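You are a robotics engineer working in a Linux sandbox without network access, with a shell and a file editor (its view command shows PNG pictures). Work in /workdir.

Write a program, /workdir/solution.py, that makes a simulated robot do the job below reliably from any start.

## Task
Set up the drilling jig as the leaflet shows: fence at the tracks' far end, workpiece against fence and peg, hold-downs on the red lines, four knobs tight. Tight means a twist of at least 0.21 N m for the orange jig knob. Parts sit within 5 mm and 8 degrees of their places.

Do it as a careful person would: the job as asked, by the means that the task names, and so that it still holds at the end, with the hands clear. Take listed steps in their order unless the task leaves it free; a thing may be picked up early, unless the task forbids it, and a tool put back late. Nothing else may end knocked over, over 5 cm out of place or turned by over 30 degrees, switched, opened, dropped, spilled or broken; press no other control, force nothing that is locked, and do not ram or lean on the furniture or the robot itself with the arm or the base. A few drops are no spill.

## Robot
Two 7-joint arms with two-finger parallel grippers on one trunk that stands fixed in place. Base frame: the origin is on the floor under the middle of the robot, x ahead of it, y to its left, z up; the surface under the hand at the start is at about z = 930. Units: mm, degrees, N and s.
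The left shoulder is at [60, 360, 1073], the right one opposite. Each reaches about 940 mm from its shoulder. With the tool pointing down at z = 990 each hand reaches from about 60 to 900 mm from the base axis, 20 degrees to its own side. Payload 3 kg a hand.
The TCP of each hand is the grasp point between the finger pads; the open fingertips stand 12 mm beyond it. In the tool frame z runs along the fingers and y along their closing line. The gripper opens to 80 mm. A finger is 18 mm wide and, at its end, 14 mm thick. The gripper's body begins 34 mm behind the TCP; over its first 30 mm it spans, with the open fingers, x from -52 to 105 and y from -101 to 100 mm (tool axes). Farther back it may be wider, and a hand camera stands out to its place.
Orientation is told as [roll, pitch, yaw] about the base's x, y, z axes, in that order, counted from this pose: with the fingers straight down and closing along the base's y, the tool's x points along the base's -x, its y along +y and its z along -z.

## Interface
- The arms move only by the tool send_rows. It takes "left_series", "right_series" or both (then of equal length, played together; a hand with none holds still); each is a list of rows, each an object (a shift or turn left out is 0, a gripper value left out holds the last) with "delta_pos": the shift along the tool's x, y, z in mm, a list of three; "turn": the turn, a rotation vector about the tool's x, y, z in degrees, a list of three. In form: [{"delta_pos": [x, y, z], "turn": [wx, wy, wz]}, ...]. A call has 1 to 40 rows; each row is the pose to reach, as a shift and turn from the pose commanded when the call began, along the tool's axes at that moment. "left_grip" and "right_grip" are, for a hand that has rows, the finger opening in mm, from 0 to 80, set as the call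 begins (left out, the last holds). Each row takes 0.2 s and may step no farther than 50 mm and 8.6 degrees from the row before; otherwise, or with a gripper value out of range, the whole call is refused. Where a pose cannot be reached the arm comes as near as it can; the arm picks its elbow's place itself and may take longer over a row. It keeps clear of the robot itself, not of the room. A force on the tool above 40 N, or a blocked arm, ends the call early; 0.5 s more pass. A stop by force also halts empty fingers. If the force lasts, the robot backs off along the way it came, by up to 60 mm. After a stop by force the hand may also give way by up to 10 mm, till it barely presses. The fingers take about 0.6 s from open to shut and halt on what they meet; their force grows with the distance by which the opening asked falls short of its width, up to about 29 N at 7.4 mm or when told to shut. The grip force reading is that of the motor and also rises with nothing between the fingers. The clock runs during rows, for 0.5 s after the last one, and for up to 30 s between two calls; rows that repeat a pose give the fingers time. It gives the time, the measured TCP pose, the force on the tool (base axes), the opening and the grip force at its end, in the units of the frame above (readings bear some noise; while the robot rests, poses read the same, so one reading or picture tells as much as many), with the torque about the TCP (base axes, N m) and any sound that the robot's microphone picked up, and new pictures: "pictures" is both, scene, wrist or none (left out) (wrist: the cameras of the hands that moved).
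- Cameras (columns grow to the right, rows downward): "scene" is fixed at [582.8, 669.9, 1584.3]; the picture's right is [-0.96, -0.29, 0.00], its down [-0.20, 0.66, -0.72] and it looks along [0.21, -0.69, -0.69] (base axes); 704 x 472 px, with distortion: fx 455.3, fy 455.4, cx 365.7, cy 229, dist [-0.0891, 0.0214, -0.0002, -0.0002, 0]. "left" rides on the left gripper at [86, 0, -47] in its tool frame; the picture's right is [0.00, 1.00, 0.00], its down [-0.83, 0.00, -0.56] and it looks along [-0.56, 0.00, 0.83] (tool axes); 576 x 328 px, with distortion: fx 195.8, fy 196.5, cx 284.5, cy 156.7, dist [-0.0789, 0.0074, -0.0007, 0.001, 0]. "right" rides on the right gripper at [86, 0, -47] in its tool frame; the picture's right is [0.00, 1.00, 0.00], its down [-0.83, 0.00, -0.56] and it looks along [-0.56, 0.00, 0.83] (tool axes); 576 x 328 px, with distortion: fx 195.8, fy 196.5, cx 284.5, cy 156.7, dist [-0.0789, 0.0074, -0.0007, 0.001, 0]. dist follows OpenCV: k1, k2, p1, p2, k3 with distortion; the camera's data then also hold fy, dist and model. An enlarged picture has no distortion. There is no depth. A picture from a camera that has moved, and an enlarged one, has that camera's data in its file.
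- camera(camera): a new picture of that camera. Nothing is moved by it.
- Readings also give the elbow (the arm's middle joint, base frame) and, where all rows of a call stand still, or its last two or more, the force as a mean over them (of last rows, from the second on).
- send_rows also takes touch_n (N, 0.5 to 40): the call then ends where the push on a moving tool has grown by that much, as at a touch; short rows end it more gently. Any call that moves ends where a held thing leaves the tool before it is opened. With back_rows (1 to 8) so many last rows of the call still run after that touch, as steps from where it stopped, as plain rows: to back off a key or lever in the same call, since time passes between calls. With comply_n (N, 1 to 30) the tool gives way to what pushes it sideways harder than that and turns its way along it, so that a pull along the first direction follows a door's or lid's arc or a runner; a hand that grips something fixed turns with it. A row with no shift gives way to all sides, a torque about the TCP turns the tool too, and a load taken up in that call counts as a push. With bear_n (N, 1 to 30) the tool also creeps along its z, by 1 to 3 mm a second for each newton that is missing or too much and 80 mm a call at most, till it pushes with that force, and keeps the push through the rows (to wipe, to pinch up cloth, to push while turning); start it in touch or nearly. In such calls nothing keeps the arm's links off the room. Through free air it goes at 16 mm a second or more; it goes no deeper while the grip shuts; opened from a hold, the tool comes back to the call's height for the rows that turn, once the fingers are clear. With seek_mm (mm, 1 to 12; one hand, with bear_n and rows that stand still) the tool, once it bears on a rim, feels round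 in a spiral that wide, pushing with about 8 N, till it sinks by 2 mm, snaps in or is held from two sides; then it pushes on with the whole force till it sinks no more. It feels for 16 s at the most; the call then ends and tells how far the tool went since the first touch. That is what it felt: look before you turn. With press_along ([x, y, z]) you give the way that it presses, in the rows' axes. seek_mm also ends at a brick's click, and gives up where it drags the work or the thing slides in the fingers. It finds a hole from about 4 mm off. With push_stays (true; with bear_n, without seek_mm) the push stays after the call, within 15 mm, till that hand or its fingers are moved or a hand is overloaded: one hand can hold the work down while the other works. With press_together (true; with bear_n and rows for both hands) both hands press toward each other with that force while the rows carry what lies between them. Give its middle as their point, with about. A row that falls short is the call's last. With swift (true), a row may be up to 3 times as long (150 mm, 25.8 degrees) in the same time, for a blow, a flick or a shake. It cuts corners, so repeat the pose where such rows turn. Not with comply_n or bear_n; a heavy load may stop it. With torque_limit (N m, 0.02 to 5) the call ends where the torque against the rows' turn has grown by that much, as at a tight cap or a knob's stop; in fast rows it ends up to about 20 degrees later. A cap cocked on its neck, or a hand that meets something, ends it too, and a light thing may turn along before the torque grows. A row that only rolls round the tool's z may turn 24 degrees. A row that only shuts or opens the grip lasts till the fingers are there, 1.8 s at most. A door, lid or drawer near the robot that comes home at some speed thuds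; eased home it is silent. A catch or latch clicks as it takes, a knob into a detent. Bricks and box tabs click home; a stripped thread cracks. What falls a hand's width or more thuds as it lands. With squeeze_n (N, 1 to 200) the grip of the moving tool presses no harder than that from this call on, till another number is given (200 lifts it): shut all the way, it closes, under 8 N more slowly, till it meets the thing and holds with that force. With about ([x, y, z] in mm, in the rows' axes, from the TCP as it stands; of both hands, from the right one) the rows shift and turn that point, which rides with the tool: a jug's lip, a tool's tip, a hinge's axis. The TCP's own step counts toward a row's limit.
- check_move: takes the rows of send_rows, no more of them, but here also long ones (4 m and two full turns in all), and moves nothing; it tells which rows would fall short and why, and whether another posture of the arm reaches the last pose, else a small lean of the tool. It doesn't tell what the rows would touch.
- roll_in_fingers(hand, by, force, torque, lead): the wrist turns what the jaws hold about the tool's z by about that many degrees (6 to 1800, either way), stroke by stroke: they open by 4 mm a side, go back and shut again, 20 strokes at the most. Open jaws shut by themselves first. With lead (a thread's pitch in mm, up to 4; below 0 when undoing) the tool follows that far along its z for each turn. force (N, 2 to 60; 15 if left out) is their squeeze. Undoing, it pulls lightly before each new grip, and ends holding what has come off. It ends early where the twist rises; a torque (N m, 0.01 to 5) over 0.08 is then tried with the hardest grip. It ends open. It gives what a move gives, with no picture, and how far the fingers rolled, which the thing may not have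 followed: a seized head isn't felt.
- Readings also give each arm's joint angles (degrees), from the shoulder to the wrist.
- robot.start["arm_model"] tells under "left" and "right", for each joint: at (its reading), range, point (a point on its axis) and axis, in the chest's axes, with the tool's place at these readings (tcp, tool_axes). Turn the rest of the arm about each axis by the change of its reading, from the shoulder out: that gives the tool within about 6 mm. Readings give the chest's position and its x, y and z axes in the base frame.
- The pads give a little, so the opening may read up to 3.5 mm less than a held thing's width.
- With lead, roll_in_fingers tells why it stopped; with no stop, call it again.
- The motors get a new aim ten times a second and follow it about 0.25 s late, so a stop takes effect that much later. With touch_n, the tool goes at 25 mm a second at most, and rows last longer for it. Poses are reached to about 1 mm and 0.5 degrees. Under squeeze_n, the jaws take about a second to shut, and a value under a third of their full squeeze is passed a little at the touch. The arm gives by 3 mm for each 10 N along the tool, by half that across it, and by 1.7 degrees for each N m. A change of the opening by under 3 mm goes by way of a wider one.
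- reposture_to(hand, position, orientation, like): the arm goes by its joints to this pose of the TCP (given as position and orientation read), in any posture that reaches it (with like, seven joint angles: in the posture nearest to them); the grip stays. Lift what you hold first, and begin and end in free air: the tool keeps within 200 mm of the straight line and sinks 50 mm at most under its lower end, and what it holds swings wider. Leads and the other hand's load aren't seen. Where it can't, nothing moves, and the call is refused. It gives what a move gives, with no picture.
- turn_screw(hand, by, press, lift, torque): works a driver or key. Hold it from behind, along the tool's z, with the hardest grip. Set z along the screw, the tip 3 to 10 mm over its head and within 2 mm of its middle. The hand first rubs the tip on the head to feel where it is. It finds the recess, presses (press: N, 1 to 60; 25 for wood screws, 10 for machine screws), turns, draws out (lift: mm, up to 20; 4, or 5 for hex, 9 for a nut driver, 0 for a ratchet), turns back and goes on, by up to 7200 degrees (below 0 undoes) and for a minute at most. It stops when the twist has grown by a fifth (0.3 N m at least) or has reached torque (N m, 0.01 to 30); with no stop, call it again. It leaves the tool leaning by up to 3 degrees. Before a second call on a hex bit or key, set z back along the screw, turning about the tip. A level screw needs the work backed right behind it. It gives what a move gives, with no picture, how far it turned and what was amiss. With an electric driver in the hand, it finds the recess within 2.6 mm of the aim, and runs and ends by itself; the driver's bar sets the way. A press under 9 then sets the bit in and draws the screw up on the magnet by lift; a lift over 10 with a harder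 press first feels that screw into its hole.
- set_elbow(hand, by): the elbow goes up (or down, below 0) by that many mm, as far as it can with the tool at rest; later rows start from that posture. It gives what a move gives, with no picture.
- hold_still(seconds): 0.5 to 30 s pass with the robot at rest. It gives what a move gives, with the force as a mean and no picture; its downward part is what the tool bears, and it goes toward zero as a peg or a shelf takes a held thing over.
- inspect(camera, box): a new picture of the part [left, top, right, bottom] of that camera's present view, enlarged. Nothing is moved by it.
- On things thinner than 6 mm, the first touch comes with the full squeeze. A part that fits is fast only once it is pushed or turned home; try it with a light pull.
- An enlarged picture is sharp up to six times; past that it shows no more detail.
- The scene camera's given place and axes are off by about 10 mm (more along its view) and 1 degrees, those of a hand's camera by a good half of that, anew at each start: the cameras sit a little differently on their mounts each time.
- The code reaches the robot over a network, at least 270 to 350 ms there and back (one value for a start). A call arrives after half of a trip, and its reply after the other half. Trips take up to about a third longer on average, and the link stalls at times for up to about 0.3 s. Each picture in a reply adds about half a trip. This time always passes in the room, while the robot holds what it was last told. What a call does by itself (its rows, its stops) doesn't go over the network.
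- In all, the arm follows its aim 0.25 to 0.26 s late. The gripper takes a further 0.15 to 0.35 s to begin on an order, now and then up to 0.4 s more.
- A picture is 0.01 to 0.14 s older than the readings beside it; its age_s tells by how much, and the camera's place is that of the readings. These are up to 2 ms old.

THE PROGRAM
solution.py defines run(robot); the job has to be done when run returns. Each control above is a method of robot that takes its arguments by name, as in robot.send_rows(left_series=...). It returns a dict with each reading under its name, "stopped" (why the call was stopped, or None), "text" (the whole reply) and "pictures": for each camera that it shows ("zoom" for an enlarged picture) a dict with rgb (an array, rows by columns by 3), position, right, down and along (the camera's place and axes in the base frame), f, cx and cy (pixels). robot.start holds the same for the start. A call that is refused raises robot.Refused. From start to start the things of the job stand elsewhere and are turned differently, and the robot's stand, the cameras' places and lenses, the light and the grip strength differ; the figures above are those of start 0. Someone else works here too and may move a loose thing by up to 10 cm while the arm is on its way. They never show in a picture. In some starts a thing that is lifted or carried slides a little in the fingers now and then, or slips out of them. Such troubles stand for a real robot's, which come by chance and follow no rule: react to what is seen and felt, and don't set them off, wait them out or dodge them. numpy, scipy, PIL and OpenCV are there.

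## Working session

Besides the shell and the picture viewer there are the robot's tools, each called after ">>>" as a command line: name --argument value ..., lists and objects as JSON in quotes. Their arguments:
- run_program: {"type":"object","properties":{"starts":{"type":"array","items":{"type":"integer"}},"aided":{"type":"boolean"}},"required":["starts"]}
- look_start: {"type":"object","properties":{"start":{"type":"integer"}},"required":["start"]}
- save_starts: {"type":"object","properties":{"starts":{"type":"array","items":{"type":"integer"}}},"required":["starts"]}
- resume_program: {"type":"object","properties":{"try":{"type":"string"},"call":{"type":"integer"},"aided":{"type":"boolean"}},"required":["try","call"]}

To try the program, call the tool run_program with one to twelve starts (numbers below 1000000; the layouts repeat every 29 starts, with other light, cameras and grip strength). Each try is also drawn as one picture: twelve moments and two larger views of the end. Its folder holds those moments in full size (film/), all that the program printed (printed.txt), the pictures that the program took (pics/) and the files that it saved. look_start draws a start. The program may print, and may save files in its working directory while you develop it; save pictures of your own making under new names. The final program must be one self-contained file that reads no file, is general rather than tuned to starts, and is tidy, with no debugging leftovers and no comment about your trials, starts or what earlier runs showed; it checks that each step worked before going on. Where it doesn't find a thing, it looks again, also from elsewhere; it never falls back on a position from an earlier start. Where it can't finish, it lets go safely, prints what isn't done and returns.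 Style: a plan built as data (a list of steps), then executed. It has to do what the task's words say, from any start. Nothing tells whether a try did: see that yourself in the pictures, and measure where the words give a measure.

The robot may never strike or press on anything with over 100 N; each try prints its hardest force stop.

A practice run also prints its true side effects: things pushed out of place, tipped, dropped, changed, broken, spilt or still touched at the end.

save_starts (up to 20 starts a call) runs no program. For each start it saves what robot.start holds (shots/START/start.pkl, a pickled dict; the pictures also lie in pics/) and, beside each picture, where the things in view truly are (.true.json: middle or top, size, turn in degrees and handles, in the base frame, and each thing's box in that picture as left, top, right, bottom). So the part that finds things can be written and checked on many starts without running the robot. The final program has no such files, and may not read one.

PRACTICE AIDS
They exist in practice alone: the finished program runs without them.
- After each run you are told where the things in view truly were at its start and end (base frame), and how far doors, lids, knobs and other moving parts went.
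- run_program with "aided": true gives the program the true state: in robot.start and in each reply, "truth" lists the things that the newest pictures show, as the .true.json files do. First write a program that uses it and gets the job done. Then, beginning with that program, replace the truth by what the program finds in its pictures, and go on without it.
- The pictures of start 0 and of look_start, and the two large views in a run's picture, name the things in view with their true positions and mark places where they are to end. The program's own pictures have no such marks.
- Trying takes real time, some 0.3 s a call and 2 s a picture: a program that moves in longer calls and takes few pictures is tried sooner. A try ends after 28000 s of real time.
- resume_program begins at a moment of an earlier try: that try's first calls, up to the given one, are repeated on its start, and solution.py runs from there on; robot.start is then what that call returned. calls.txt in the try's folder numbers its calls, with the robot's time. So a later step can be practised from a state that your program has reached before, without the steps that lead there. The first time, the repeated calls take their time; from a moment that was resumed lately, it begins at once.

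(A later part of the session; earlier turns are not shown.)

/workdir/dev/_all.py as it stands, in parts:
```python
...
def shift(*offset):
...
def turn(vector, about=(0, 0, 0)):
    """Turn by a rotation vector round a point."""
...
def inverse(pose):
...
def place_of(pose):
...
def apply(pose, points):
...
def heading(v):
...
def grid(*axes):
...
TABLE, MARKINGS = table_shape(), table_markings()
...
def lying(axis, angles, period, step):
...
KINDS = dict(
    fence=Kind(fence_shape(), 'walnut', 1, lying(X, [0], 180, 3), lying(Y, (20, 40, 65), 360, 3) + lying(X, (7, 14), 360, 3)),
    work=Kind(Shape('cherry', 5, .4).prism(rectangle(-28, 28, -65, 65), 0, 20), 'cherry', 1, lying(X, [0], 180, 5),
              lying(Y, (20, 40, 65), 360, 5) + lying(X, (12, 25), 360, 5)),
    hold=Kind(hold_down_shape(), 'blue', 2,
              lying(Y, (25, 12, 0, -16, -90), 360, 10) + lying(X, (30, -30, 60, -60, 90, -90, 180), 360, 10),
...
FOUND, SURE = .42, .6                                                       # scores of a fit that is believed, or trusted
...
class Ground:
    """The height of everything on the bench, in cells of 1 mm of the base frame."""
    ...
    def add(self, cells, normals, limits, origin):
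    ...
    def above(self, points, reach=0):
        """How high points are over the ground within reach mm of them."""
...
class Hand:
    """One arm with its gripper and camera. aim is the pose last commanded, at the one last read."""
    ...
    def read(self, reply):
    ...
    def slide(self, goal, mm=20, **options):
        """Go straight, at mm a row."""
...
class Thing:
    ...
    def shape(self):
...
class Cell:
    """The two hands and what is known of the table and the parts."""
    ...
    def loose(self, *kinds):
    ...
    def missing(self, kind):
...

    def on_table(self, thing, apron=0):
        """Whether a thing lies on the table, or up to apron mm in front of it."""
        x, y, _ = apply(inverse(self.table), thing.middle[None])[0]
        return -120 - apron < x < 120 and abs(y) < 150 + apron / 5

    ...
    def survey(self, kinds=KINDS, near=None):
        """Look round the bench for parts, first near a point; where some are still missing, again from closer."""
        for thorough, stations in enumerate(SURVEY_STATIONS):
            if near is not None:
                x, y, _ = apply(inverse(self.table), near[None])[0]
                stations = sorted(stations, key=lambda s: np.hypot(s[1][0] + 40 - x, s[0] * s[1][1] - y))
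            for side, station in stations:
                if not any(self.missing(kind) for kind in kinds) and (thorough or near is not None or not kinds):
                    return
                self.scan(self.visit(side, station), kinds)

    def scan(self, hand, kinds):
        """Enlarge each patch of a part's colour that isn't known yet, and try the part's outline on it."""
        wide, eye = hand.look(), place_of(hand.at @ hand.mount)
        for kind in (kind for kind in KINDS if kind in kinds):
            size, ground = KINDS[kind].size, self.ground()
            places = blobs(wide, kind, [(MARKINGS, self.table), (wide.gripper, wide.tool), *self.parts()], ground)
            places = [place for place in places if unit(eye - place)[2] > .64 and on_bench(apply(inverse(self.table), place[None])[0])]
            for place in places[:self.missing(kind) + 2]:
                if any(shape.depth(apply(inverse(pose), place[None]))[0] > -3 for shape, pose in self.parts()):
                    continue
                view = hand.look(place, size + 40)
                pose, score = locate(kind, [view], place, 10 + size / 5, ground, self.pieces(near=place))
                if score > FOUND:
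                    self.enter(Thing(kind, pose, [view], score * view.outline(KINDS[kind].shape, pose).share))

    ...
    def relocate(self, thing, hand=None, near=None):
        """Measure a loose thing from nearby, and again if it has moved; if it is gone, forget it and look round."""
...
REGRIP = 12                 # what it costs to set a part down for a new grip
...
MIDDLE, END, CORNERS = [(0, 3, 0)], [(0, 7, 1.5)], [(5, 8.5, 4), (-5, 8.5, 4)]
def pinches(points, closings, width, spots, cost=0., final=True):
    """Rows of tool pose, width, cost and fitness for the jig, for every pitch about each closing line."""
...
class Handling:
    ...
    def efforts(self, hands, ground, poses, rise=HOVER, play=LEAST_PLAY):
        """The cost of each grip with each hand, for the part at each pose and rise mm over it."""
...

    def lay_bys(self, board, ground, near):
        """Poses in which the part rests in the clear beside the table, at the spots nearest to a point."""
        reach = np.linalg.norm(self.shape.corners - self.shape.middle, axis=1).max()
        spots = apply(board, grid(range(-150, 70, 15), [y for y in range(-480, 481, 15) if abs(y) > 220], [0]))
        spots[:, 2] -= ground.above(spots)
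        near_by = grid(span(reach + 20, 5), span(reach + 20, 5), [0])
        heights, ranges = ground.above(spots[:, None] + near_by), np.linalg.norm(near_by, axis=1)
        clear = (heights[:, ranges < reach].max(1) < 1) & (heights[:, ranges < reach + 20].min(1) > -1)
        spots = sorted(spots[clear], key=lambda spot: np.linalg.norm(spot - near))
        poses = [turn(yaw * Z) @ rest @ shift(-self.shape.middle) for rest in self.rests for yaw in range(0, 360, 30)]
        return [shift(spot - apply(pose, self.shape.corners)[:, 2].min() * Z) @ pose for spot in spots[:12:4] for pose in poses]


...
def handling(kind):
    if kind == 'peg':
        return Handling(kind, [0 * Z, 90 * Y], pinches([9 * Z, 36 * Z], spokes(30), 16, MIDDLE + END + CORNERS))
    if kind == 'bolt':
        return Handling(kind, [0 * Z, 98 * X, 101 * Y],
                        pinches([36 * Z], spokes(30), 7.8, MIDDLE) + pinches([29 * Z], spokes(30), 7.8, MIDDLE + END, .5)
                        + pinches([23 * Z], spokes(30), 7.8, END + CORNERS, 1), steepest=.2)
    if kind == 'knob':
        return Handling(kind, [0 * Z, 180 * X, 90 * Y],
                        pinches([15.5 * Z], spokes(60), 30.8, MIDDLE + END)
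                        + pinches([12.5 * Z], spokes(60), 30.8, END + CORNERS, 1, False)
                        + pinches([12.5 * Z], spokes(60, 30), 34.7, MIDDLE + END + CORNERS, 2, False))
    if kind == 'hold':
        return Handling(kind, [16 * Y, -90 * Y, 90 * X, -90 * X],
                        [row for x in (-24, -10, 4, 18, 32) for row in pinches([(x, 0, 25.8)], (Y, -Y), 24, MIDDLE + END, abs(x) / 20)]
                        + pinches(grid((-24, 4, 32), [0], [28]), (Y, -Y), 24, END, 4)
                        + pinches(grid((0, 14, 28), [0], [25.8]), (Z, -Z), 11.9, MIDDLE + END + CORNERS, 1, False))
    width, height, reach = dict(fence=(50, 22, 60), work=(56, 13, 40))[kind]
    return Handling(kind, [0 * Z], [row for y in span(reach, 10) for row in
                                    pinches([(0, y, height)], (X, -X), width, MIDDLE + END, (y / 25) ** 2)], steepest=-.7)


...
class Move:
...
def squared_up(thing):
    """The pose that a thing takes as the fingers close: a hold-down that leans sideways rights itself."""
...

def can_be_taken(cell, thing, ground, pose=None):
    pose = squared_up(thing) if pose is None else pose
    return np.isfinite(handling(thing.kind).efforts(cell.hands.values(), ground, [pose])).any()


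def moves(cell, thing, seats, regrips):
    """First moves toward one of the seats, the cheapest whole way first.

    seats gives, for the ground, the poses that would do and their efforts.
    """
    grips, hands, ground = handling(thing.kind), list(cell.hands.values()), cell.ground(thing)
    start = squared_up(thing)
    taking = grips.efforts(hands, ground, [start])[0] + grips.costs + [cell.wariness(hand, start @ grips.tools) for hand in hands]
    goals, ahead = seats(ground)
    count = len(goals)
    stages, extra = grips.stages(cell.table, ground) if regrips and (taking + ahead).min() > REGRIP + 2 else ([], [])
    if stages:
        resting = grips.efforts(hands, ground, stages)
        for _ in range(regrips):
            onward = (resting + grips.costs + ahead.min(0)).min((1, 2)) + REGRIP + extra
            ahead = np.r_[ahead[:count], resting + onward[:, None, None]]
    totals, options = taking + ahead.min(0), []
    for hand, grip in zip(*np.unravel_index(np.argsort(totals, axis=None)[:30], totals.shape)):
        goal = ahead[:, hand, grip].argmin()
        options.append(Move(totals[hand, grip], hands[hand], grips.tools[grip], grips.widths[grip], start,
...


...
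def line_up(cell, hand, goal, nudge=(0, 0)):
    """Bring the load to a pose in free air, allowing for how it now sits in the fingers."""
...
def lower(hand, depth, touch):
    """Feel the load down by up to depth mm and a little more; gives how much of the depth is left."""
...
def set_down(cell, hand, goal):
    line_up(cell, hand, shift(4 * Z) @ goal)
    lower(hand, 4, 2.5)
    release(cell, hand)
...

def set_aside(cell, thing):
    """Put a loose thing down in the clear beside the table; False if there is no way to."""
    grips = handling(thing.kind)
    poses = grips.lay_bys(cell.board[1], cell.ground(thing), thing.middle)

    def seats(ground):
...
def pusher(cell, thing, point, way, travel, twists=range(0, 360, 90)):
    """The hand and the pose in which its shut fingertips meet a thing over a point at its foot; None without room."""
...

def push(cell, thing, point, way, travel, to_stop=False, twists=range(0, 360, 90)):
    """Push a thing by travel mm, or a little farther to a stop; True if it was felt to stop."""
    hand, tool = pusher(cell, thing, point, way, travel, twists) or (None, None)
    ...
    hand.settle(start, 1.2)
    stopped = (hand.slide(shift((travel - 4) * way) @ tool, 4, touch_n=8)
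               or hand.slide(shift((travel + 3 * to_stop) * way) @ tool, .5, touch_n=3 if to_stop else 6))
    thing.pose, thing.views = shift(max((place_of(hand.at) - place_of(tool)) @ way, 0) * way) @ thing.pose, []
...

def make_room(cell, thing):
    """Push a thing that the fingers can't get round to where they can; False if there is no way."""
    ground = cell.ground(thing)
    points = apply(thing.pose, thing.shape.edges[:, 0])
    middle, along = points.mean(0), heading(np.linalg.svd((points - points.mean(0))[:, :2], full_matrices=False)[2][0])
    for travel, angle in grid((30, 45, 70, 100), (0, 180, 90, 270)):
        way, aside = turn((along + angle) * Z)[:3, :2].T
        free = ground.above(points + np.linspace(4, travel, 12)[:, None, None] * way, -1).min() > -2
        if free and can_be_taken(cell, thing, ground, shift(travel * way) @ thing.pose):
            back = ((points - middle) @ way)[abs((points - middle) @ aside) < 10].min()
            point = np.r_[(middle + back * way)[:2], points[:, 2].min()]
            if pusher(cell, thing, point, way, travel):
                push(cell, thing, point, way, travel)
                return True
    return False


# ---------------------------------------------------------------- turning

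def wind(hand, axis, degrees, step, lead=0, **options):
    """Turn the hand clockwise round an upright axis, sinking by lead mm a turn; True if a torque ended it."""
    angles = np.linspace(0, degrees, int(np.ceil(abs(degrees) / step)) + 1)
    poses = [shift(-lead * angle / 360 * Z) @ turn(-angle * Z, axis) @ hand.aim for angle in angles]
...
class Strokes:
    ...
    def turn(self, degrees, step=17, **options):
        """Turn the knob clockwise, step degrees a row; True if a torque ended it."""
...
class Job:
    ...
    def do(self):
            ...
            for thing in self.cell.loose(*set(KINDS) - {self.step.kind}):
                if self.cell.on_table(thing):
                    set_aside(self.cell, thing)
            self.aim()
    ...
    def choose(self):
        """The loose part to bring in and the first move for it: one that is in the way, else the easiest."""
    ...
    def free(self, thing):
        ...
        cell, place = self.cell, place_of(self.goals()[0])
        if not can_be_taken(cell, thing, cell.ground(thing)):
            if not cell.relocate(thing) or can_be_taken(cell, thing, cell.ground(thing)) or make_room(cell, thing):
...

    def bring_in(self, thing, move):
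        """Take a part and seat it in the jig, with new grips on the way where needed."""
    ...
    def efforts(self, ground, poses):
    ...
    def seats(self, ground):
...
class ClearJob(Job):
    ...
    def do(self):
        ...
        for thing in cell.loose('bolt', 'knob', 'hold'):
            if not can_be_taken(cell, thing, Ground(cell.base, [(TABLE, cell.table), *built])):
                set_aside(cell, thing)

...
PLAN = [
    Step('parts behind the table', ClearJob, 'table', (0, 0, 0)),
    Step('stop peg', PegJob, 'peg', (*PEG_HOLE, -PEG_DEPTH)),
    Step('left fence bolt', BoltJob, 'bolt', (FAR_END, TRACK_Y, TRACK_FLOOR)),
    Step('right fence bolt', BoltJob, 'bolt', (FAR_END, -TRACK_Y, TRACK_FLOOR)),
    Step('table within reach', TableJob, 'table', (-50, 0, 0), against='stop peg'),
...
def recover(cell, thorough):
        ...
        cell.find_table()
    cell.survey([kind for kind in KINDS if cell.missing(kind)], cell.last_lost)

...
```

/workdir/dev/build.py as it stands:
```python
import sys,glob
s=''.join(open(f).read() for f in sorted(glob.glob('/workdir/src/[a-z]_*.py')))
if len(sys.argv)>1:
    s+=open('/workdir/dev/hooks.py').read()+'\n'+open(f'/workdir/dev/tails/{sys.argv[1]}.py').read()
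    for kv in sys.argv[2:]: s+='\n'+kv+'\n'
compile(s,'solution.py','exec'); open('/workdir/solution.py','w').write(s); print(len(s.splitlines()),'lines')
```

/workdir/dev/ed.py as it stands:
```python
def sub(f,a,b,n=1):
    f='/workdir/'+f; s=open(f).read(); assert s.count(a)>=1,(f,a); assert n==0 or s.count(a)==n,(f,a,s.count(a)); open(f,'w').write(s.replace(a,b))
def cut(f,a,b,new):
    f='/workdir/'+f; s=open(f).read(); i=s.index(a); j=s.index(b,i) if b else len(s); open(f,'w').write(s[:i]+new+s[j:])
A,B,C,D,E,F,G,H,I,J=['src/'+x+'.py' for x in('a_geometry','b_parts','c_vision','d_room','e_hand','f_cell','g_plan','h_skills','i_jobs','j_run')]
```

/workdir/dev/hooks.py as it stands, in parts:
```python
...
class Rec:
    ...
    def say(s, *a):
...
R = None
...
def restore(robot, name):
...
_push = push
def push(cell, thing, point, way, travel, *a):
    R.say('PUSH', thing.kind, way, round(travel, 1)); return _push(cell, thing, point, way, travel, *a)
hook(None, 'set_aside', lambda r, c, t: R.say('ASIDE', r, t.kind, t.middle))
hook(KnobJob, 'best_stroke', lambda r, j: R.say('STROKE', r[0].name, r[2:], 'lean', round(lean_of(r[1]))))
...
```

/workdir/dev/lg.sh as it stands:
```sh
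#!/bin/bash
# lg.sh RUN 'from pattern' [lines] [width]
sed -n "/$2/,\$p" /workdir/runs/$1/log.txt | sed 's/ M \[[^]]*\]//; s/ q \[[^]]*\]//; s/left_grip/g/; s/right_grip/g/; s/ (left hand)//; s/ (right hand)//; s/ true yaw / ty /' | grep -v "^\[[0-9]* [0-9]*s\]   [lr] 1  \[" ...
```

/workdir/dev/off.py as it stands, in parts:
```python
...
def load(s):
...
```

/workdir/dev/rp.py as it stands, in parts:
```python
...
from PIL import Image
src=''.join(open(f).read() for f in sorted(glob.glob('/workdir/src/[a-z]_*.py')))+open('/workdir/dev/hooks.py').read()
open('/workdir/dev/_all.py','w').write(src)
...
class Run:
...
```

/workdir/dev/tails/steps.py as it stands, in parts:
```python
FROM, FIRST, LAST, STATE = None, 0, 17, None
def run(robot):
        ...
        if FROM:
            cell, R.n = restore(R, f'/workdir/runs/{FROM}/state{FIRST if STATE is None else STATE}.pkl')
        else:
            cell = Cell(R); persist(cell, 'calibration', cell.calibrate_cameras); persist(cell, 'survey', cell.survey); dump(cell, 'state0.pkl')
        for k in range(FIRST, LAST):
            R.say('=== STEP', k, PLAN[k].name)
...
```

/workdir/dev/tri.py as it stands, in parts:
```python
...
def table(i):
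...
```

```bash
cd /workdir; grep -ah "TROUBLE" runs/02[2-5]_*/log.txt | sed 's/.*TROUBLE //; s/: stopped.*//' | sort | uniq -c | sort -rn; grep -ac "slipped out" runs/02[2-5]_*/log.txt | grep -v ":0" | sed 's/runs.//; s/.log.txt//' | tr '\n' ' '
```

```text
     22 no hand gets at it
     17 the left hand did not get there: out of reach
     11 the knob is no longer where it lay
     10 there is no room to turn the knob
     10 there is no hold that can be taken
      9 the bolt does not slide to its place
      7 the workpiece does not lie against fence and peg
      7 the knob does not come up
      7 the fence is no longer where it lay
      5 there is no fence that can be taken
      5 there is no bolt that can be taken
      5 the hold slipped out of the fingers
      4 the right hand did not get there: out of reach
      4 the fingers met something on the way down
      3 the table is not where it was
      3 the bolt is no longer where it lay
      3 right clamp bolt failed 8 times
      3 it is not where it was put
      3 fence failed 8 times
      2 the right hand did not get there
      2 the peg slipped out of the fingers
      2 the peg has been moved
      2 the peg does not go down into its place
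      2 the knob has been moved
      2 the hold does not go down into its place
      2 the fence slipped out of the fingers
      2 the bolt slipped out of the fingers
      2 right fence knob failed 8 times
      2 left fence knob failed 8 times
      2 it sits off its place
      1 the work is no longer where it lay
      1 the work has been moved
      1 the peg is no longer where it lay
      1 the knob slipped out of the fingers
      1 the knob does not stay in its place
      1 the hold is no longer where it lay
      1 the hold has been moved
      1 the fingers did not find the part
      1 the bolt has slid too far in the fingers
      1 something is in the way of the right hand
      1 something is in the way of the bolt
      1 right hold-down failed 10 times
      1 left fence bolt failed 8 times
      1 left clamp knob failed 8 times
      1 left clamp knob failed 10 times
      1 it is not in the track
022_start44:2 023_start59:1 023_start80:2 023_start85:1 024_start102:1 024_start104:2 024_start108:1 024_start109:1 025_start117:1 # Notes (dev only)
```

```bash
cd /workdir/dev; cat > e26.py <<'E'
from ed import *
sub(G,"""                        + pinches(grid((0, 14, 28), [0], [25.8]), (Z, -Z)""","""                        + pinches(grid((-26, -4, 14, 32), [0], [23]), (Y, -Y), 24, END + CORNERS, 2, False)
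                        + pinches([(-26, 0, 12)], (Y, -Y), 24, MIDDLE + END, 2, False)
                        + pinches(grid((0, 14, 28), [0], [25.8]), (Z, -Z)""")
cut(G,"def can_be_taken","def moves",'''def taking_cost(cell, thing, ground, offset=0 * Z):
    """The cost of the easiest grip on a thing, were it shifted by offset."""
    grips = handling(thing.kind)
    return (grips.efforts(cell.hands.values(), ground, [shift(offset) @ squared_up(thing)]) + grips.costs).min()


''')
sub(G,"""    seats gives, for the ground, the poses that would do and their efforts.
""","""    seats gives, for the ground, the poses that would do and their efforts.
    What has to right itself in the fingers may stay askew there, so it is set down first.
""")
sub(G,"""    count = len(goals)
    stages, extra = grips.stages(cell.table, ground) if regrips and (taking + ahead).min() > REGRIP + 2 else ([], [])
""","""    count, askew = len(goals), start is not thing.pose
    stages, extra = grips.stages(cell.table, ground) if regrips and (askew or (taking + ahead).min() > REGRIP + 2) else ([], [])
""")
sub(G,"""resting + onward[:, None, None]]
""","""resting + onward[:, None, None]]
        ahead[:count] += 5 * REGRIP * askew
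""")
sub(G,'''    def lay_bys(self, board, ground, near):
        """Poses in which the part rests in the clear beside the table, at the spots nearest to a point."""''','''    def lay_bys(self, board, ground, near, clear_of):
        """Poses in which the part rests in the clear beside the table, near one point and well away from another."""''')
sub(G,"""        spots[:, 2] -= ground.above(spots)
""","""        spots = spots[np.linalg.norm(spots - clear_of, axis=1) > 160]
        spots[:, 2] -= ground.above(spots)
""")
sub(H,'''def set_aside(cell, thing):
    """Put a loose thing down in the clear beside the table; False if there is no way to."""
    grips = handling(thing.kind)
    poses = grips.lay_bys(cell.board[1], cell.ground(thing), thing.middle)''','''def set_aside(cell, thing, clear_of):
    """Put a loose thing down beside the table, away from a point; False if there is no way to."""
    grips = handling(thing.kind)
    poses = grips.lay_bys(cell.board[1], cell.ground(thing), thing.middle, clear_of)''')
sub(H,"""    line_up(cell, hand, shift(4 * Z) @ goal)
    lower(hand, 4, 2.5)""","""    line_up(cell, hand, shift(9 * Z) @ goal)
    lower(hand, 9, 2.5)""")
sub(H,'''def push(cell, thing, point, way, travel, to_stop=False, twists=range(0, 360, 90)):
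    """Push a thing by travel mm, or a little farther to a stop; True if it was felt to stop."""''','''def push(cell, thing, point, way, travel, to_stop=False, twists=range(0, 360, 90), force=8):
    """Push a thing by travel mm, or a little farther to a stop; True if it was felt to stop."""''')
sub(H,"""@ tool, 4, touch_n=8)
               or hand.slide(shift((travel + 3 * to_stop) * way) @ tool, .5, touch_n=3 if to_stop else 6))""","""@ tool, 4, touch_n=force)
               or hand.slide(shift((travel + 3 * to_stop) * way) @ tool, .5, touch_n=3 if to_stop else force - 2))""")
cut(H,"def make_room","# ---------------------------------------------------------------- turning",'''def make_room(cell, thing):
    """Push a thing that the fingers can't get round to where they best can, or tip it over; False if there is no way."""
    ground = cell.ground(thing)
    points = apply(thing.pose, thing.shape.edges[:, 0])
    middle, along = points.mean(0), heading(np.linalg.svd((points - points.mean(0))[:, :2], full_matrices=False)[2][0])
    on_edge = thing.kind in ('fence', 'work') and abs(thing.pose[2, 2]) < .5
    height = points[:, 2].max() - 12 if on_edge else points[:, 2].min()
    options, now = [], taking_cost(cell, thing, ground)
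    for travel, angle in grid([35], (90, 270)) if on_edge else grid((30, 45, 70, 100, 140, 180), range(0, 360, 90)):
        way, aside = turn((along + angle) * Z)[:3, :2].T
        back = ((points - middle) @ way)[abs((points - middle) @ aside) < 10].min()
        point = np.r_[(middle + back * way)[:2], height]
        free = ground.above(points + np.linspace(4, travel, 12)[:, None, None] * way, -1).min() > -2
        cost = 0 if on_edge else max(taking_cost(cell, thing, ground, part * way) for part in (travel - 8, travel))
        if free and cost < now - 1 and pusher(cell, thing, point, way, travel):
            options.append((cost + travel / 40, point, way, travel))
    if options:
        push(cell, thing, *min(options, key=lambda option: option[0])[1:], force=22)
    return bool(options)


''')
sub(I,"""                if self.cell.on_table(thing):
                    set_aside(self.cell, thing)""","""                if self.cell.on_table(thing):
                    set_aside(self.cell, thing, place_of(self.target))""")
cut(I,"        if not can_be_taken(cell, thing, cell.ground(thing)):","    def bring_in","""        if np.isfinite(self.seats(cell.ground(thing))[1]).any():
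            if not cell.relocate(thing) or moves(cell, thing, self.seats, 3) or make_room(cell, thing):
                return True
            place = thing.middle
        spans = {other: np.linalg.norm(other.middle - place) for other in cell.loose(*KINDS) if other is not thing}
        return any(set_aside(cell, other, place) for other in sorted(spans, key=spans.get) if spans[other] < 140)

""")
sub(I,"""            if not can_be_taken(cell, thing, Ground(cell.base, [(TABLE, cell.table), *built])):
                set_aside(cell, thing)""","""            if not np.isfinite(taking_cost(cell, thing, Ground(cell.base, [(TABLE, cell.table), *built]))):
                set_aside(cell, thing, place_of(self.target))""")
sub(F,'''    def on_table(self''','''    def wanted(self, kind):
        """How many of a kind are missing, or were seen so poorly that they may be something else."""
        return self.missing(kind) + sum(thing.score < FOUND + .08 for thing in self.loose(kind))

    def on_table(self''')
sub(F,"if not any(self.missing(kind) for kind in kinds) and","if not any(self.wanted(kind) for kind in kinds) and")
sub(F,"places[:self.missing(kind) + 2]","places[:self.wanted(kind) + 3]")
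sub(J,"if cell.missing(kind)], cell.last_lost)","if cell.wanted(kind)], cell.last_lost)")
sub(B,"lying(Y, (20, 40, 65), 360, 3) + lying(X, (7, 14), 360, 3)","lying(Y, (20, 40, 65, 90), 360, 3) + lying(X, (7, 14), 360, 3)")
sub(B,"lying(Y, (20, 40, 65), 360, 5)","lying(Y, (20, 40, 65, 90), 360, 5)")
sub('dev/hooks.py',"""def push(cell, thing, point, way, travel, *a):
    R.say('PUSH', thing.kind, way, round(travel, 1)); return _push(cell, thing, point, way, travel, *a)""","""def push(cell, thing, point, way, travel, *a, **k):
    R.say('PUSH', thing.kind, way, round(travel, 1)); return _push(cell, thing, point, way, travel, *a, **k)""")
sub('dev/hooks.py',"lambda r, c, t: R.say('ASIDE'","lambda r, c, t, p: R.say('ASIDE'")
E
python3 e26.py; grep -n can_be_taken ../src/*; cat > t31.py <<'E'
"""coverage: a dropped part in each resting pose, at random places; can it be planned home?"""
import rp,sys,time,collections
from rp import *
Hand.can_follow=lambda *a:True
o=[]
def fake_push(cell, thing, point, way, travel, to_stop=False, twists=(0,90,180,270),force=8):
    o.append(f'push{travel:.0f}')
    if thing.kind in('fence','work') and abs(thing.pose[2,2])<.5:
        z=apply(thing.pose,thing.shape.corners)[:,2].min(); m=thing.middle
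        thing.pose=shift(m[0],m[1],z)@turn((heading(thing.pose[:,1])-90)*Z)
    thing.pose=shift(travel*way)@thing.pose; return True
rp.push=fake_push
def fake_take(cell,thing,seats,regrips,guess):
    o.append(f'aside:{thing.kind}'); guess.hand.load=thing; return guess
rp.take=fake_take; rp.comes_up=lambda *a:True
def fake_down(cell,hand,goal): hand.load.pose=goal; hand.load=None
rp.set_down=fake_down
Cell.relocate=lambda *a,**k:True; Cell.measure=lambda *a,**k:True
REST=dict(peg=dict(up=0*Z,lie=90*Y),bolt=dict(up=0*Z,x98=98*X,y101=101*Y,tip=180*X),knob=dict(up=0*Z,flip=180*X,side=90*Y,y56=56*Y),
  hold=dict(norm=16*Y,back=180*X,side=90*X,side2=-90*X,heel=-90*Y),fence=dict(flat=0*Z,edge=90*Y),work=dict(flat=0*Z,edge=90*Y))
STEPS=dict(peg=[1],bolt=[2,3,10,11],knob=[7,8,15,16],hold=[13,14],fence=[6],work=[12])
rng=np.random.default_rng(int(sys.argv[1])); N=int(sys.argv[2]); runs=[d.split('/')[-1] for d in sorted(glob.glob('/workdir/runs/02[45]_*')) if os.path.exists(d+'/state17.pkl')]
for spec in sys.argv[3:]:
    kind,_,only=spec.partition(':')
    for name,rest in REST[kind].items():
        if only and name not in only.split(',') or (name=='tip' and not only): continue
        res=[]; t0=time.time()
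        for i in range(N):
            run=rng.choice(runs); k=int(rng.choice(STEPS[kind])); R_=Run.__new__(Run); R_.quiet=True; R_.n=0; R_.truth=[]; rp.R=R_
            cell,_=restore(R_,f'/workdir/runs/{run}/state{k}.pkl'); step=PLAN[k]; job=step.job(cell,step)
            ls=cell.loose(kind); thing=ls[0]
            for t in ls[1:]: cell.things.remove(t)
            g=cell.ground(thing)
            while True:
                xy=np.array([rng.uniform(-200,170),rng.uniform(-300,300),0]); p=turn(rng.uniform(0,360)*Z)@turn(np.array(rest,float))@shift(-thing.shape.middle)
                p=shift(apply(cell.table,xy[None])[0])@p; pts=apply(p,thing.shape.edges[:,0]); h=pts[:,2]-g.above(pts)
                if np.ptp(h)<1 and h.max()<979: break
            thing.pose=shift((h.max()-apply(p,thing.shape.corners)[:,2].min())*Z)@p; o.clear(); p0=thing.pose
            try:
                thing,m=job.choose()
                for n in range(6):
                    o.append(f'{m.cost:.0f}'); thing.pose=m.goal
                    if m.final: break
                    m=moves(cell,thing,job.seats,3)[0]
                ok=m.final
            except (Trouble,IndexError) as e: ok=False
            res.append(ok)
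            if not ok: print('   FAIL',run,k,'at',xy[:2].round(),'z',round(h.max()),'table',place_of(cell.table)[:2].round(),'yaw',round(heading(p0[:,0])),o,flush=True)
        print(kind,name,sum(res),'/',N,round(time.time()-t0),'s',flush=True)
E
(timeout 560 python3 t31.py 1 12 hold > /tmp/c1.txt 2>&1 &) ; timeout 560 python3 t31.py 2 12 fence work peg; sleep 5; cat /tmp/c1.txt
```

```text
   FAIL 024_start103 6 at [154. -59.] z 942 table [719.  86.] yaw 3 []
   FAIL 024_start104 6 at [162. 202.] z 942 table [710.  40.] yaw 5 []
   FAIL 024_start104 6 at [162. 190.] z 942 table [710.  40.] yaw -1 []
fence flat 9 / 12 7 s
   FAIL 025_start137 6 at [ 46. -12.] z 978 table [710.  40.] yaw -154 []
fence edge 11 / 12 24 s
   FAIL 024_start107 12 at [163. 180.] z 942 table [709. -61.] yaw -10 []
work flat 11 / 12 9 s
   FAIL 024_start104 12 at [  -5. -217.] z 942 table [710.  39.] yaw 117 ['aside:hold']
   FAIL 025_start135 12 at [  40. -184.] z 942 table [711.  40.] yaw 107 ['aside:hold']
work edge 10 / 12 39 s
peg up 12 / 12 20 s
   FAIL 024_start103 1 at [124. 266.] z 942 table [760.  90.] yaw -99 ['aside:bolt']
   FAIL 024_start99 1 at [148. -33.] z 942 table [710.  40.] yaw -101 []
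   FAIL 024_start102 1 at [165. -99.] z 942 table [710.  40.] yaw -119 []
peg lie 9 / 12 126 s
hold norm 12 / 12 22 s
   FAIL 024_start107 14 at [ 21. 251.] z 942 table [708. -61.] yaw -112 ['push30']
   FAIL 025_start130 13 at [156.  24.] z 942 table [712.  41.] yaw -81 []
   FAIL 024_start103 14 at [  26. -280.] z 942 table [762.  89.] yaw 67 ['aside:knob']
   FAIL 024_start93 14 at [-183. -195.] z 930 table [710.  40.] yaw 69 ['aside:knob']
   FAIL 024_start107 14 at [ 48. 207.] z 942 table [708. -61.] yaw -22 ['push45']
hold back 7 / 12 150 s
```

```bash
cd /workdir/dev; python3 - <<'E'
from ed import *
sub(G,"[16 * Y, -90 * Y, 90 * X, -90 * X]","[16 * Y, -90 * Y, 90 * X, -90 * X, 180 * X]")
E
sleep 150; tail -n +8 /tmp/c1.txt; sed -i 's/rng.uniform(-200,170)/rng.uniform(-200,135)/' t31.py;  (timeout 400 python3 t31.py 3 14 knob > /tmp/c2.txt 2>&1 &) ; timeout 400 python3 t31.py 1 20 hold:back;  cat /tmp/c2.txt
```

```text
   FAIL 025_start144 14 at [-176. -200.] z 930 table [711.  40.] yaw 100 ['aside:knob']
   FAIL 025_start144 14 at [-176. -269.] z 930 table [711.  40.] yaw 76 ['aside:knob']
   FAIL 024_start105 13 at [138.   9.] z 942 table [711.  40.] yaw 109 []
hold side 9 / 12 162 s
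   FAIL 025_start119 13 at [106. 188.] z 942 table [710.  90.] yaw -27 []
   FAIL 025_start124 14 at [167. 136.] z 942 table [711.  40.] yaw -48 []
hold side2 10 / 12 115 s
hold back 20 / 20 279 s
knob up 14 / 14 36 s
knob flip 14 / 14 207 s
```

```bash
cd /workdir/dev; cat > t32.py <<'E'
import rp,sys
from rp import *
R_=Run.__new__(Run); R_.quiet=True; R_.n=0; R_.truth=[]; rp.R=R_
def case(run,k,xy,z,yaw,rest):
    cell,_=restore(R_,f'/workdir/runs/{run}/state{k}.pkl'); step=PLAN[k]; job=step.job(cell,step); thing=cell.loose(step.kind)[0]
    p=turn(np.array(rest,float)); p=turn((yaw-heading(p[:,0]))*Z)@p@shift(-thing.shape.middle); p=shift(apply(cell.table,np.array([[*xy,0]]))[0])@p
    thing.pose=shift((z-apply(p,thing.shape.corners)[:,2].min())*Z)@p; g=cell.ground(thing); H=handling(step.kind)
    print(run,'taking',taking_cost(cell,thing,g),'goal',job.seats(g)[1].min(), [(t.kind,apply(inverse(cell.table),t.middle[None])[0].round().tolist()) for t in cell.loose(*KINDS)])
    e=H.efforts(cell.hands.values(),g,[thing.pose])[0]; print(' grips',np.isfinite(e).sum(1), 'moves',len(moves(cell,thing,job.seats,3)),len(moves(cell,thing,job.seats,4)))
case('025_start144',14,(-176,-269),930,76,90*X)
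case('025_start144',14,(-176,-200),930,100,90*X)
case('025_start119',13,(106,188),942,-27,-90*X)
E
python3 t32.py; cat /tmp/c2.txt
```

```text
025_start144 taking inf goal 0.05557680183088291 [('knob', [-123.0, -335.0, -25.0]), ('hold', [-176.0, -269.0, -36.0]), ('knob', [-188.0, -261.0, -37.0])]
 grips [0 0] moves 0 0
025_start144 taking inf goal 0.05557680183088291 [('knob', [-123.0, -335.0, -25.0]), ('hold', [-176.0, -200.0, -36.0]), ('knob', [-188.0, -261.0, -37.0])]
 grips [0 0] moves 0 0
025_start119 taking inf goal 0.09574557299435278 [('hold', [106.0, 188.0, -24.0]), ('knob', [-175.0, -290.0, -32.0]), ('hold', [-97.0, -419.0, -35.0]), ('knob', [-172.0, -402.0, -37.0])]
 grips [0 0] moves 0 0
knob up 14 / 14 36 s
knob flip 14 / 14 207 s
   FAIL 025_start144 15 at [  6. 172.] z 942 table [711.  40.] yaw 173 []
```

```bash
cd /workdir/dev; python3 - <<'E'
from ed import *
sub(G,"""34.7, MIDDLE + END + CORNERS, 2, False))""","""34.7, MIDDLE + END + CORNERS, 2, False)
                        + pinches([11 * Z], (Z, -Z), 21.9, MIDDLE + END, 3, False))""")
E
(timeout 570 python3 t31.py 3 16 knob:side,y56 > /tmp/c2.txt 2>&1 &) ; timeout 570 python3 t31.py 5 16 bolt;  cat /tmp/c2.txt
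```

```text
   FAIL 024_start105 11 at [132. 134.] z 942 table [711.  40.] yaw -69 []
bolt up 15 / 16 28 s
bolt x98 16 / 16 204 s
   FAIL 024_start105 3 at [-132.  140.] z 942 table [710.  40.] yaw -90 []
   FAIL 025_start129 2 at [-107. -162.] z 942 table [710.  40.] yaw -158 ['aside:work', 'aside:knob']
   FAIL 025_start130 11 at [-162.  -54.] z 930 table [711.  41.] yaw 108 []
bolt y101 13 / 16 194 s
   FAIL 024_start102 15 at [  94. -239.] z 942 table [710.  40.] yaw -54 []
   FAIL 025_start130 7 at [ 109. -177.] z 943 table [709.  41.] yaw -54 ['aside:hold']
knob side 14 / 16 183 s
knob y56 16 / 16 157 s
```

```bash
cd /workdir/dev; python3 - <<'E'
from ed import *
sub(H,"""    on_edge = thing.kind in ('fence', 'work') and abs(thing.pose[2, 2]) < .5
""","""    block = thing.kind in ('fence', 'work')
    on_edge = block and abs(thing.pose[2, 2]) < .5
    angles = np.add.outer([along] if block else [along, heading(cell.table[:, 0])], range(0, 360, 90)).ravel()
""")
sub(H,"""grid([35], (90, 270)) if on_edge else grid((30, 45, 70, 100, 140, 180), range(0, 360, 90)):
        way, aside = turn((along + angle) * Z)[:3, :2].T""","""grid([35], angles[1::2]) if on_edge else grid((30, 45, 70, 100, 140, 180), angles):
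        way, aside = turn(angle * Z)[:3, :2].T""")
sub('dev/tails/steps.py',"""else STATE}.pkl')
""","""else STATE}.pkl')
            if STATE is not None:
                for h in cell.hands.values(): h.read(robot.start); h.aim = h.at
""")
E
grep -n "^65[0-9]\|^ *65[0-9]" ../runs/025_start117/calls.txt | cut -c1-100; head -3 ../runs/025_start117/calls.txt | cut -c1-200; cd ..; python3 dev/build.py steps "LIMIT=3600" "FROM='025_start117'" "FIRST=14" "STATE=14" "LAST=15"
```

```text
650:650 1244.8 s inspect
651:651 1245.2 s inspect
652:652 1246.7 s check_move
653:653 1253.9 s send_rows
654:654 1254.2 s inspect
655:655 1254.6 s inspect
656:656 1255.8 s check_move
657:657 1263.8 s send_rows
658:658 1264.1 s inspect
659:659 1264.6 s inspect
1 0.2 s inspect
2 1.5 s check_move
3 4.5 s send_rows
2259 lines
```

>>> resume_program --try "runs/025_start117" --call 653 --aided true

```text
start 117: the program ran to its end; ended at 1391 s after 66 calls; force stops 0; side effects: none; picture: runs/026_start117/film.png
truly, at the start (base frame, mm): stop peg middle [900.0, 240.0, 964.0], turned 117.0 degrees; walnut jig fence middle [715.0, 147.0, 958.0], turned 0.0 degrees; cherry workpiece middle [655.0, -269.0, 952.0], turned 0.0 degrees; hold-down arm middle [666.0, -488.0, 937.0], turned 39.0 degrees; hold-down arm middle [791.0, -325.0, 949.0], turned -126.0 degrees; track bolt middle [530.0, 123.0, 955.0], turned -22.0 degrees; track bolt middle [592.0, 357.0, 955.0], turned 155.0 degrees; track bolt middle [681.0, 358.0, 937.0], turned 89.0 degrees; track bolt middle [522.0, 235.0, 955.0], turned -10.0 degrees; orange jig knob middle [507.0, -296.0, 941.0], turned -170.0 degrees; orange jig knob middle [540.0, -426.0, 941.0], turned 168.0 degrees; orange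 jig knob middle [622.0, -374.0, 953.0], turned -111.0 degrees; orange jig knob middle [690.0, -410.0, 953.0], turned 180.0 degrees; drill table middle [710.0, -60.0, 960.0], turned -90.0 degrees; jig parts board middle [740.0, -60.0, 946.0], turned -90.0 degrees
truly, at the end (base frame, mm): stop peg middle [758.0, 13.0, 980.0], turned 22.0 degrees; walnut jig fence middle [795.0, -61.0, 994.0], turned 90.0 degrees; cherry workpiece middle [742.0, -60.0, 988.0], turned 90.0 degrees; hold-down arm middle [729.0, 31.0, 994.0], turned 90.0 degrees; hold-down arm middle [729.0, -153.0, 994.0], turned -90.0 degrees; track bolt middle [795.0, 39.0, 993.0], turned -93.0 degrees; track bolt middle [794.0, -161.0, 993.0], turned 87.0 degrees; track bolt middle [730.0, -161.0, 992.0], turned -90.0 degrees; track bolt middle [729.0, 40.0, 992.0], turned -90.0 degrees; orange jig knob middle [507.0, -296.0, 941.0], turned -170.0 degrees; orange jig knob middle [540.0, -426.0, 941.0], turned 168.0 degrees; orange jig knob middle [795.0, 39.0, 1021.0], turned -15.0 degrees; orange jig knob middle [794.0, -161.0, 1021.0], turned 85.0 degrees; spare bar lamp middle [528.0, 667.0, 941.0], turned -172.0 degrees
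right hold-down: the hold is no longer where it lay
[(15, 689)] 105
```

```bash
cd /workdir; ls runs | tail -3; dev/lg.sh 026_start117 'STEP 14 ' 200 170 | grep -av "^\[[0-9]* [0-9]*s\]   [lr] [0-9]" | grep -av "refit\|set_elbow\|reposture\|load before\|locate hold \[[0-9]*, " | head -40; cat runs/026_start117/calls.txt | tail -3
```

```text
025_start140
025_start144
026_start117
[627 0s] === STEP 14 right hold-down
[631 1256s] measure True bolt 630 0.76 [ 729.8 -161.7  991.2] yaw 152.6 tilt 0.0 ERR [-0.2 -0.7 -0.8] ty -90.0 tilt 0 rel [  20.36 -100.8   -10.61]
[634 1264s] locate hold [634] 0.14 [ 774.9 -315.   955.4] yaw 19.9 tilt 25.0 ERR [ 59.9 -14.   -2.6] ty 108.0 tilt 180
[636 1264s] locate hold [636] 0.77 [ 714.2 -300.2  957.5] yaw -72.4 tilt 180.0 ERR [-0.8  0.8 -0.5] ty 108.0 tilt 180
[636 1264s] relocate False hold 0.60 [ 790.8 -324.9  949.6] yaw 54.4 tilt 15.5 ERR [ 75.8 -23.9  -8.4] ty 108.0 tilt 180
[636 1264s] TROUBLE the hold is no longer where it lay
[640 1272s] measure True bolt 639 0.86 [ 729.1 -160.5  991.2] yaw 152.5 tilt 0.0 ERR [-0.9  0.5 -0.8] ty -90.0 tilt 0 rel [ 19.8  -99.86 -10.61]
[643 1284s] locate hold [643] 0.69 [ 715.  -300.5  958.7] yaw -72.5 tilt 179.6 ERR [-0.   0.5  0.7] ty 108.0 tilt 180
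[643 1284s] relocate True hold 0.69 [ 714.9 -300.5  958.5] yaw -72.4 tilt 179.5 ERR [-0.1  0.5  0.5] ty 108.0 tilt 180
[644 1284s] PICK hold right cost 56.9 lean 50>40 final False tcp [35.3   0.   13.71]
[647 1295s] confirm hold [ 714.7 -300.6  958.5] yaw -72.4 tilt 179.5 ERR [-0.3  0.4  0.5] ty 108.0 tilt 180
[654 1308s] load hold slid [ 0.  0.  0. -0. -0. -0.] [ 637.8  -59.3 1036.4] yaw 4.7 tilt 90.0 ERR [-0.2 -0.3  0.4] ty 22.0 tilt 90
[658 1315s] lower left 0.5
[659 1316s] released
[665 1333s] locate hold [665] 0.73 [ 637.5  -60.1 1018.9] yaw -49.7 tilt 90.0 ERR [-0.5 -0.1 -0.1] ty -61.0 tilt 90
[665 1333s] relocate True hold 0.73 [ 637.5  -60.1 1018.9] yaw -49.7 tilt 90.0 ERR [-0.5 -0.1 -0.1] ty -61.0 tilt 90
[666 1333s] PICK hold left cost 26.4 lean 50>40 final True tcp [22.5   0.   31.16]
[669 1344s] confirm hold [ 637.9  -59.8 1018.9] yaw -145.6 tilt 90.0 ERR [-0.1  0.2 -0.1] ty -61.0 tilt 90
[676 1358s] load hold slid [ 0.  0. -0. -0.  0. -0.] [ 729.7 -151.6 1025. ] yaw 89.8 tilt 0.3 ERR [-0.3 -0.6  0. ] ty -90.0 tilt 0
[681 1369s] lower left -0.4
[682 1371s] released
[689 1383s] measure True hold 688 0.70 [ 729.5 -153.2  993.7] yaw 89.6 tilt 0.0 ERR [ 0.5 -0.2 -0.3] ty -90.0 tilt 0 rel [  20.6  -101.47    0.  ]
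[693 1391s] DONE [(15, 689)]
717 1386.1 s send_rows
718 1386.5 s check_move
719 1390.6 s send_rows
```

```bash
cd /workdir; cp -r src src_027; python3 dev/build.py steps "LIMIT=3600"
```

```text
2251 lines
```

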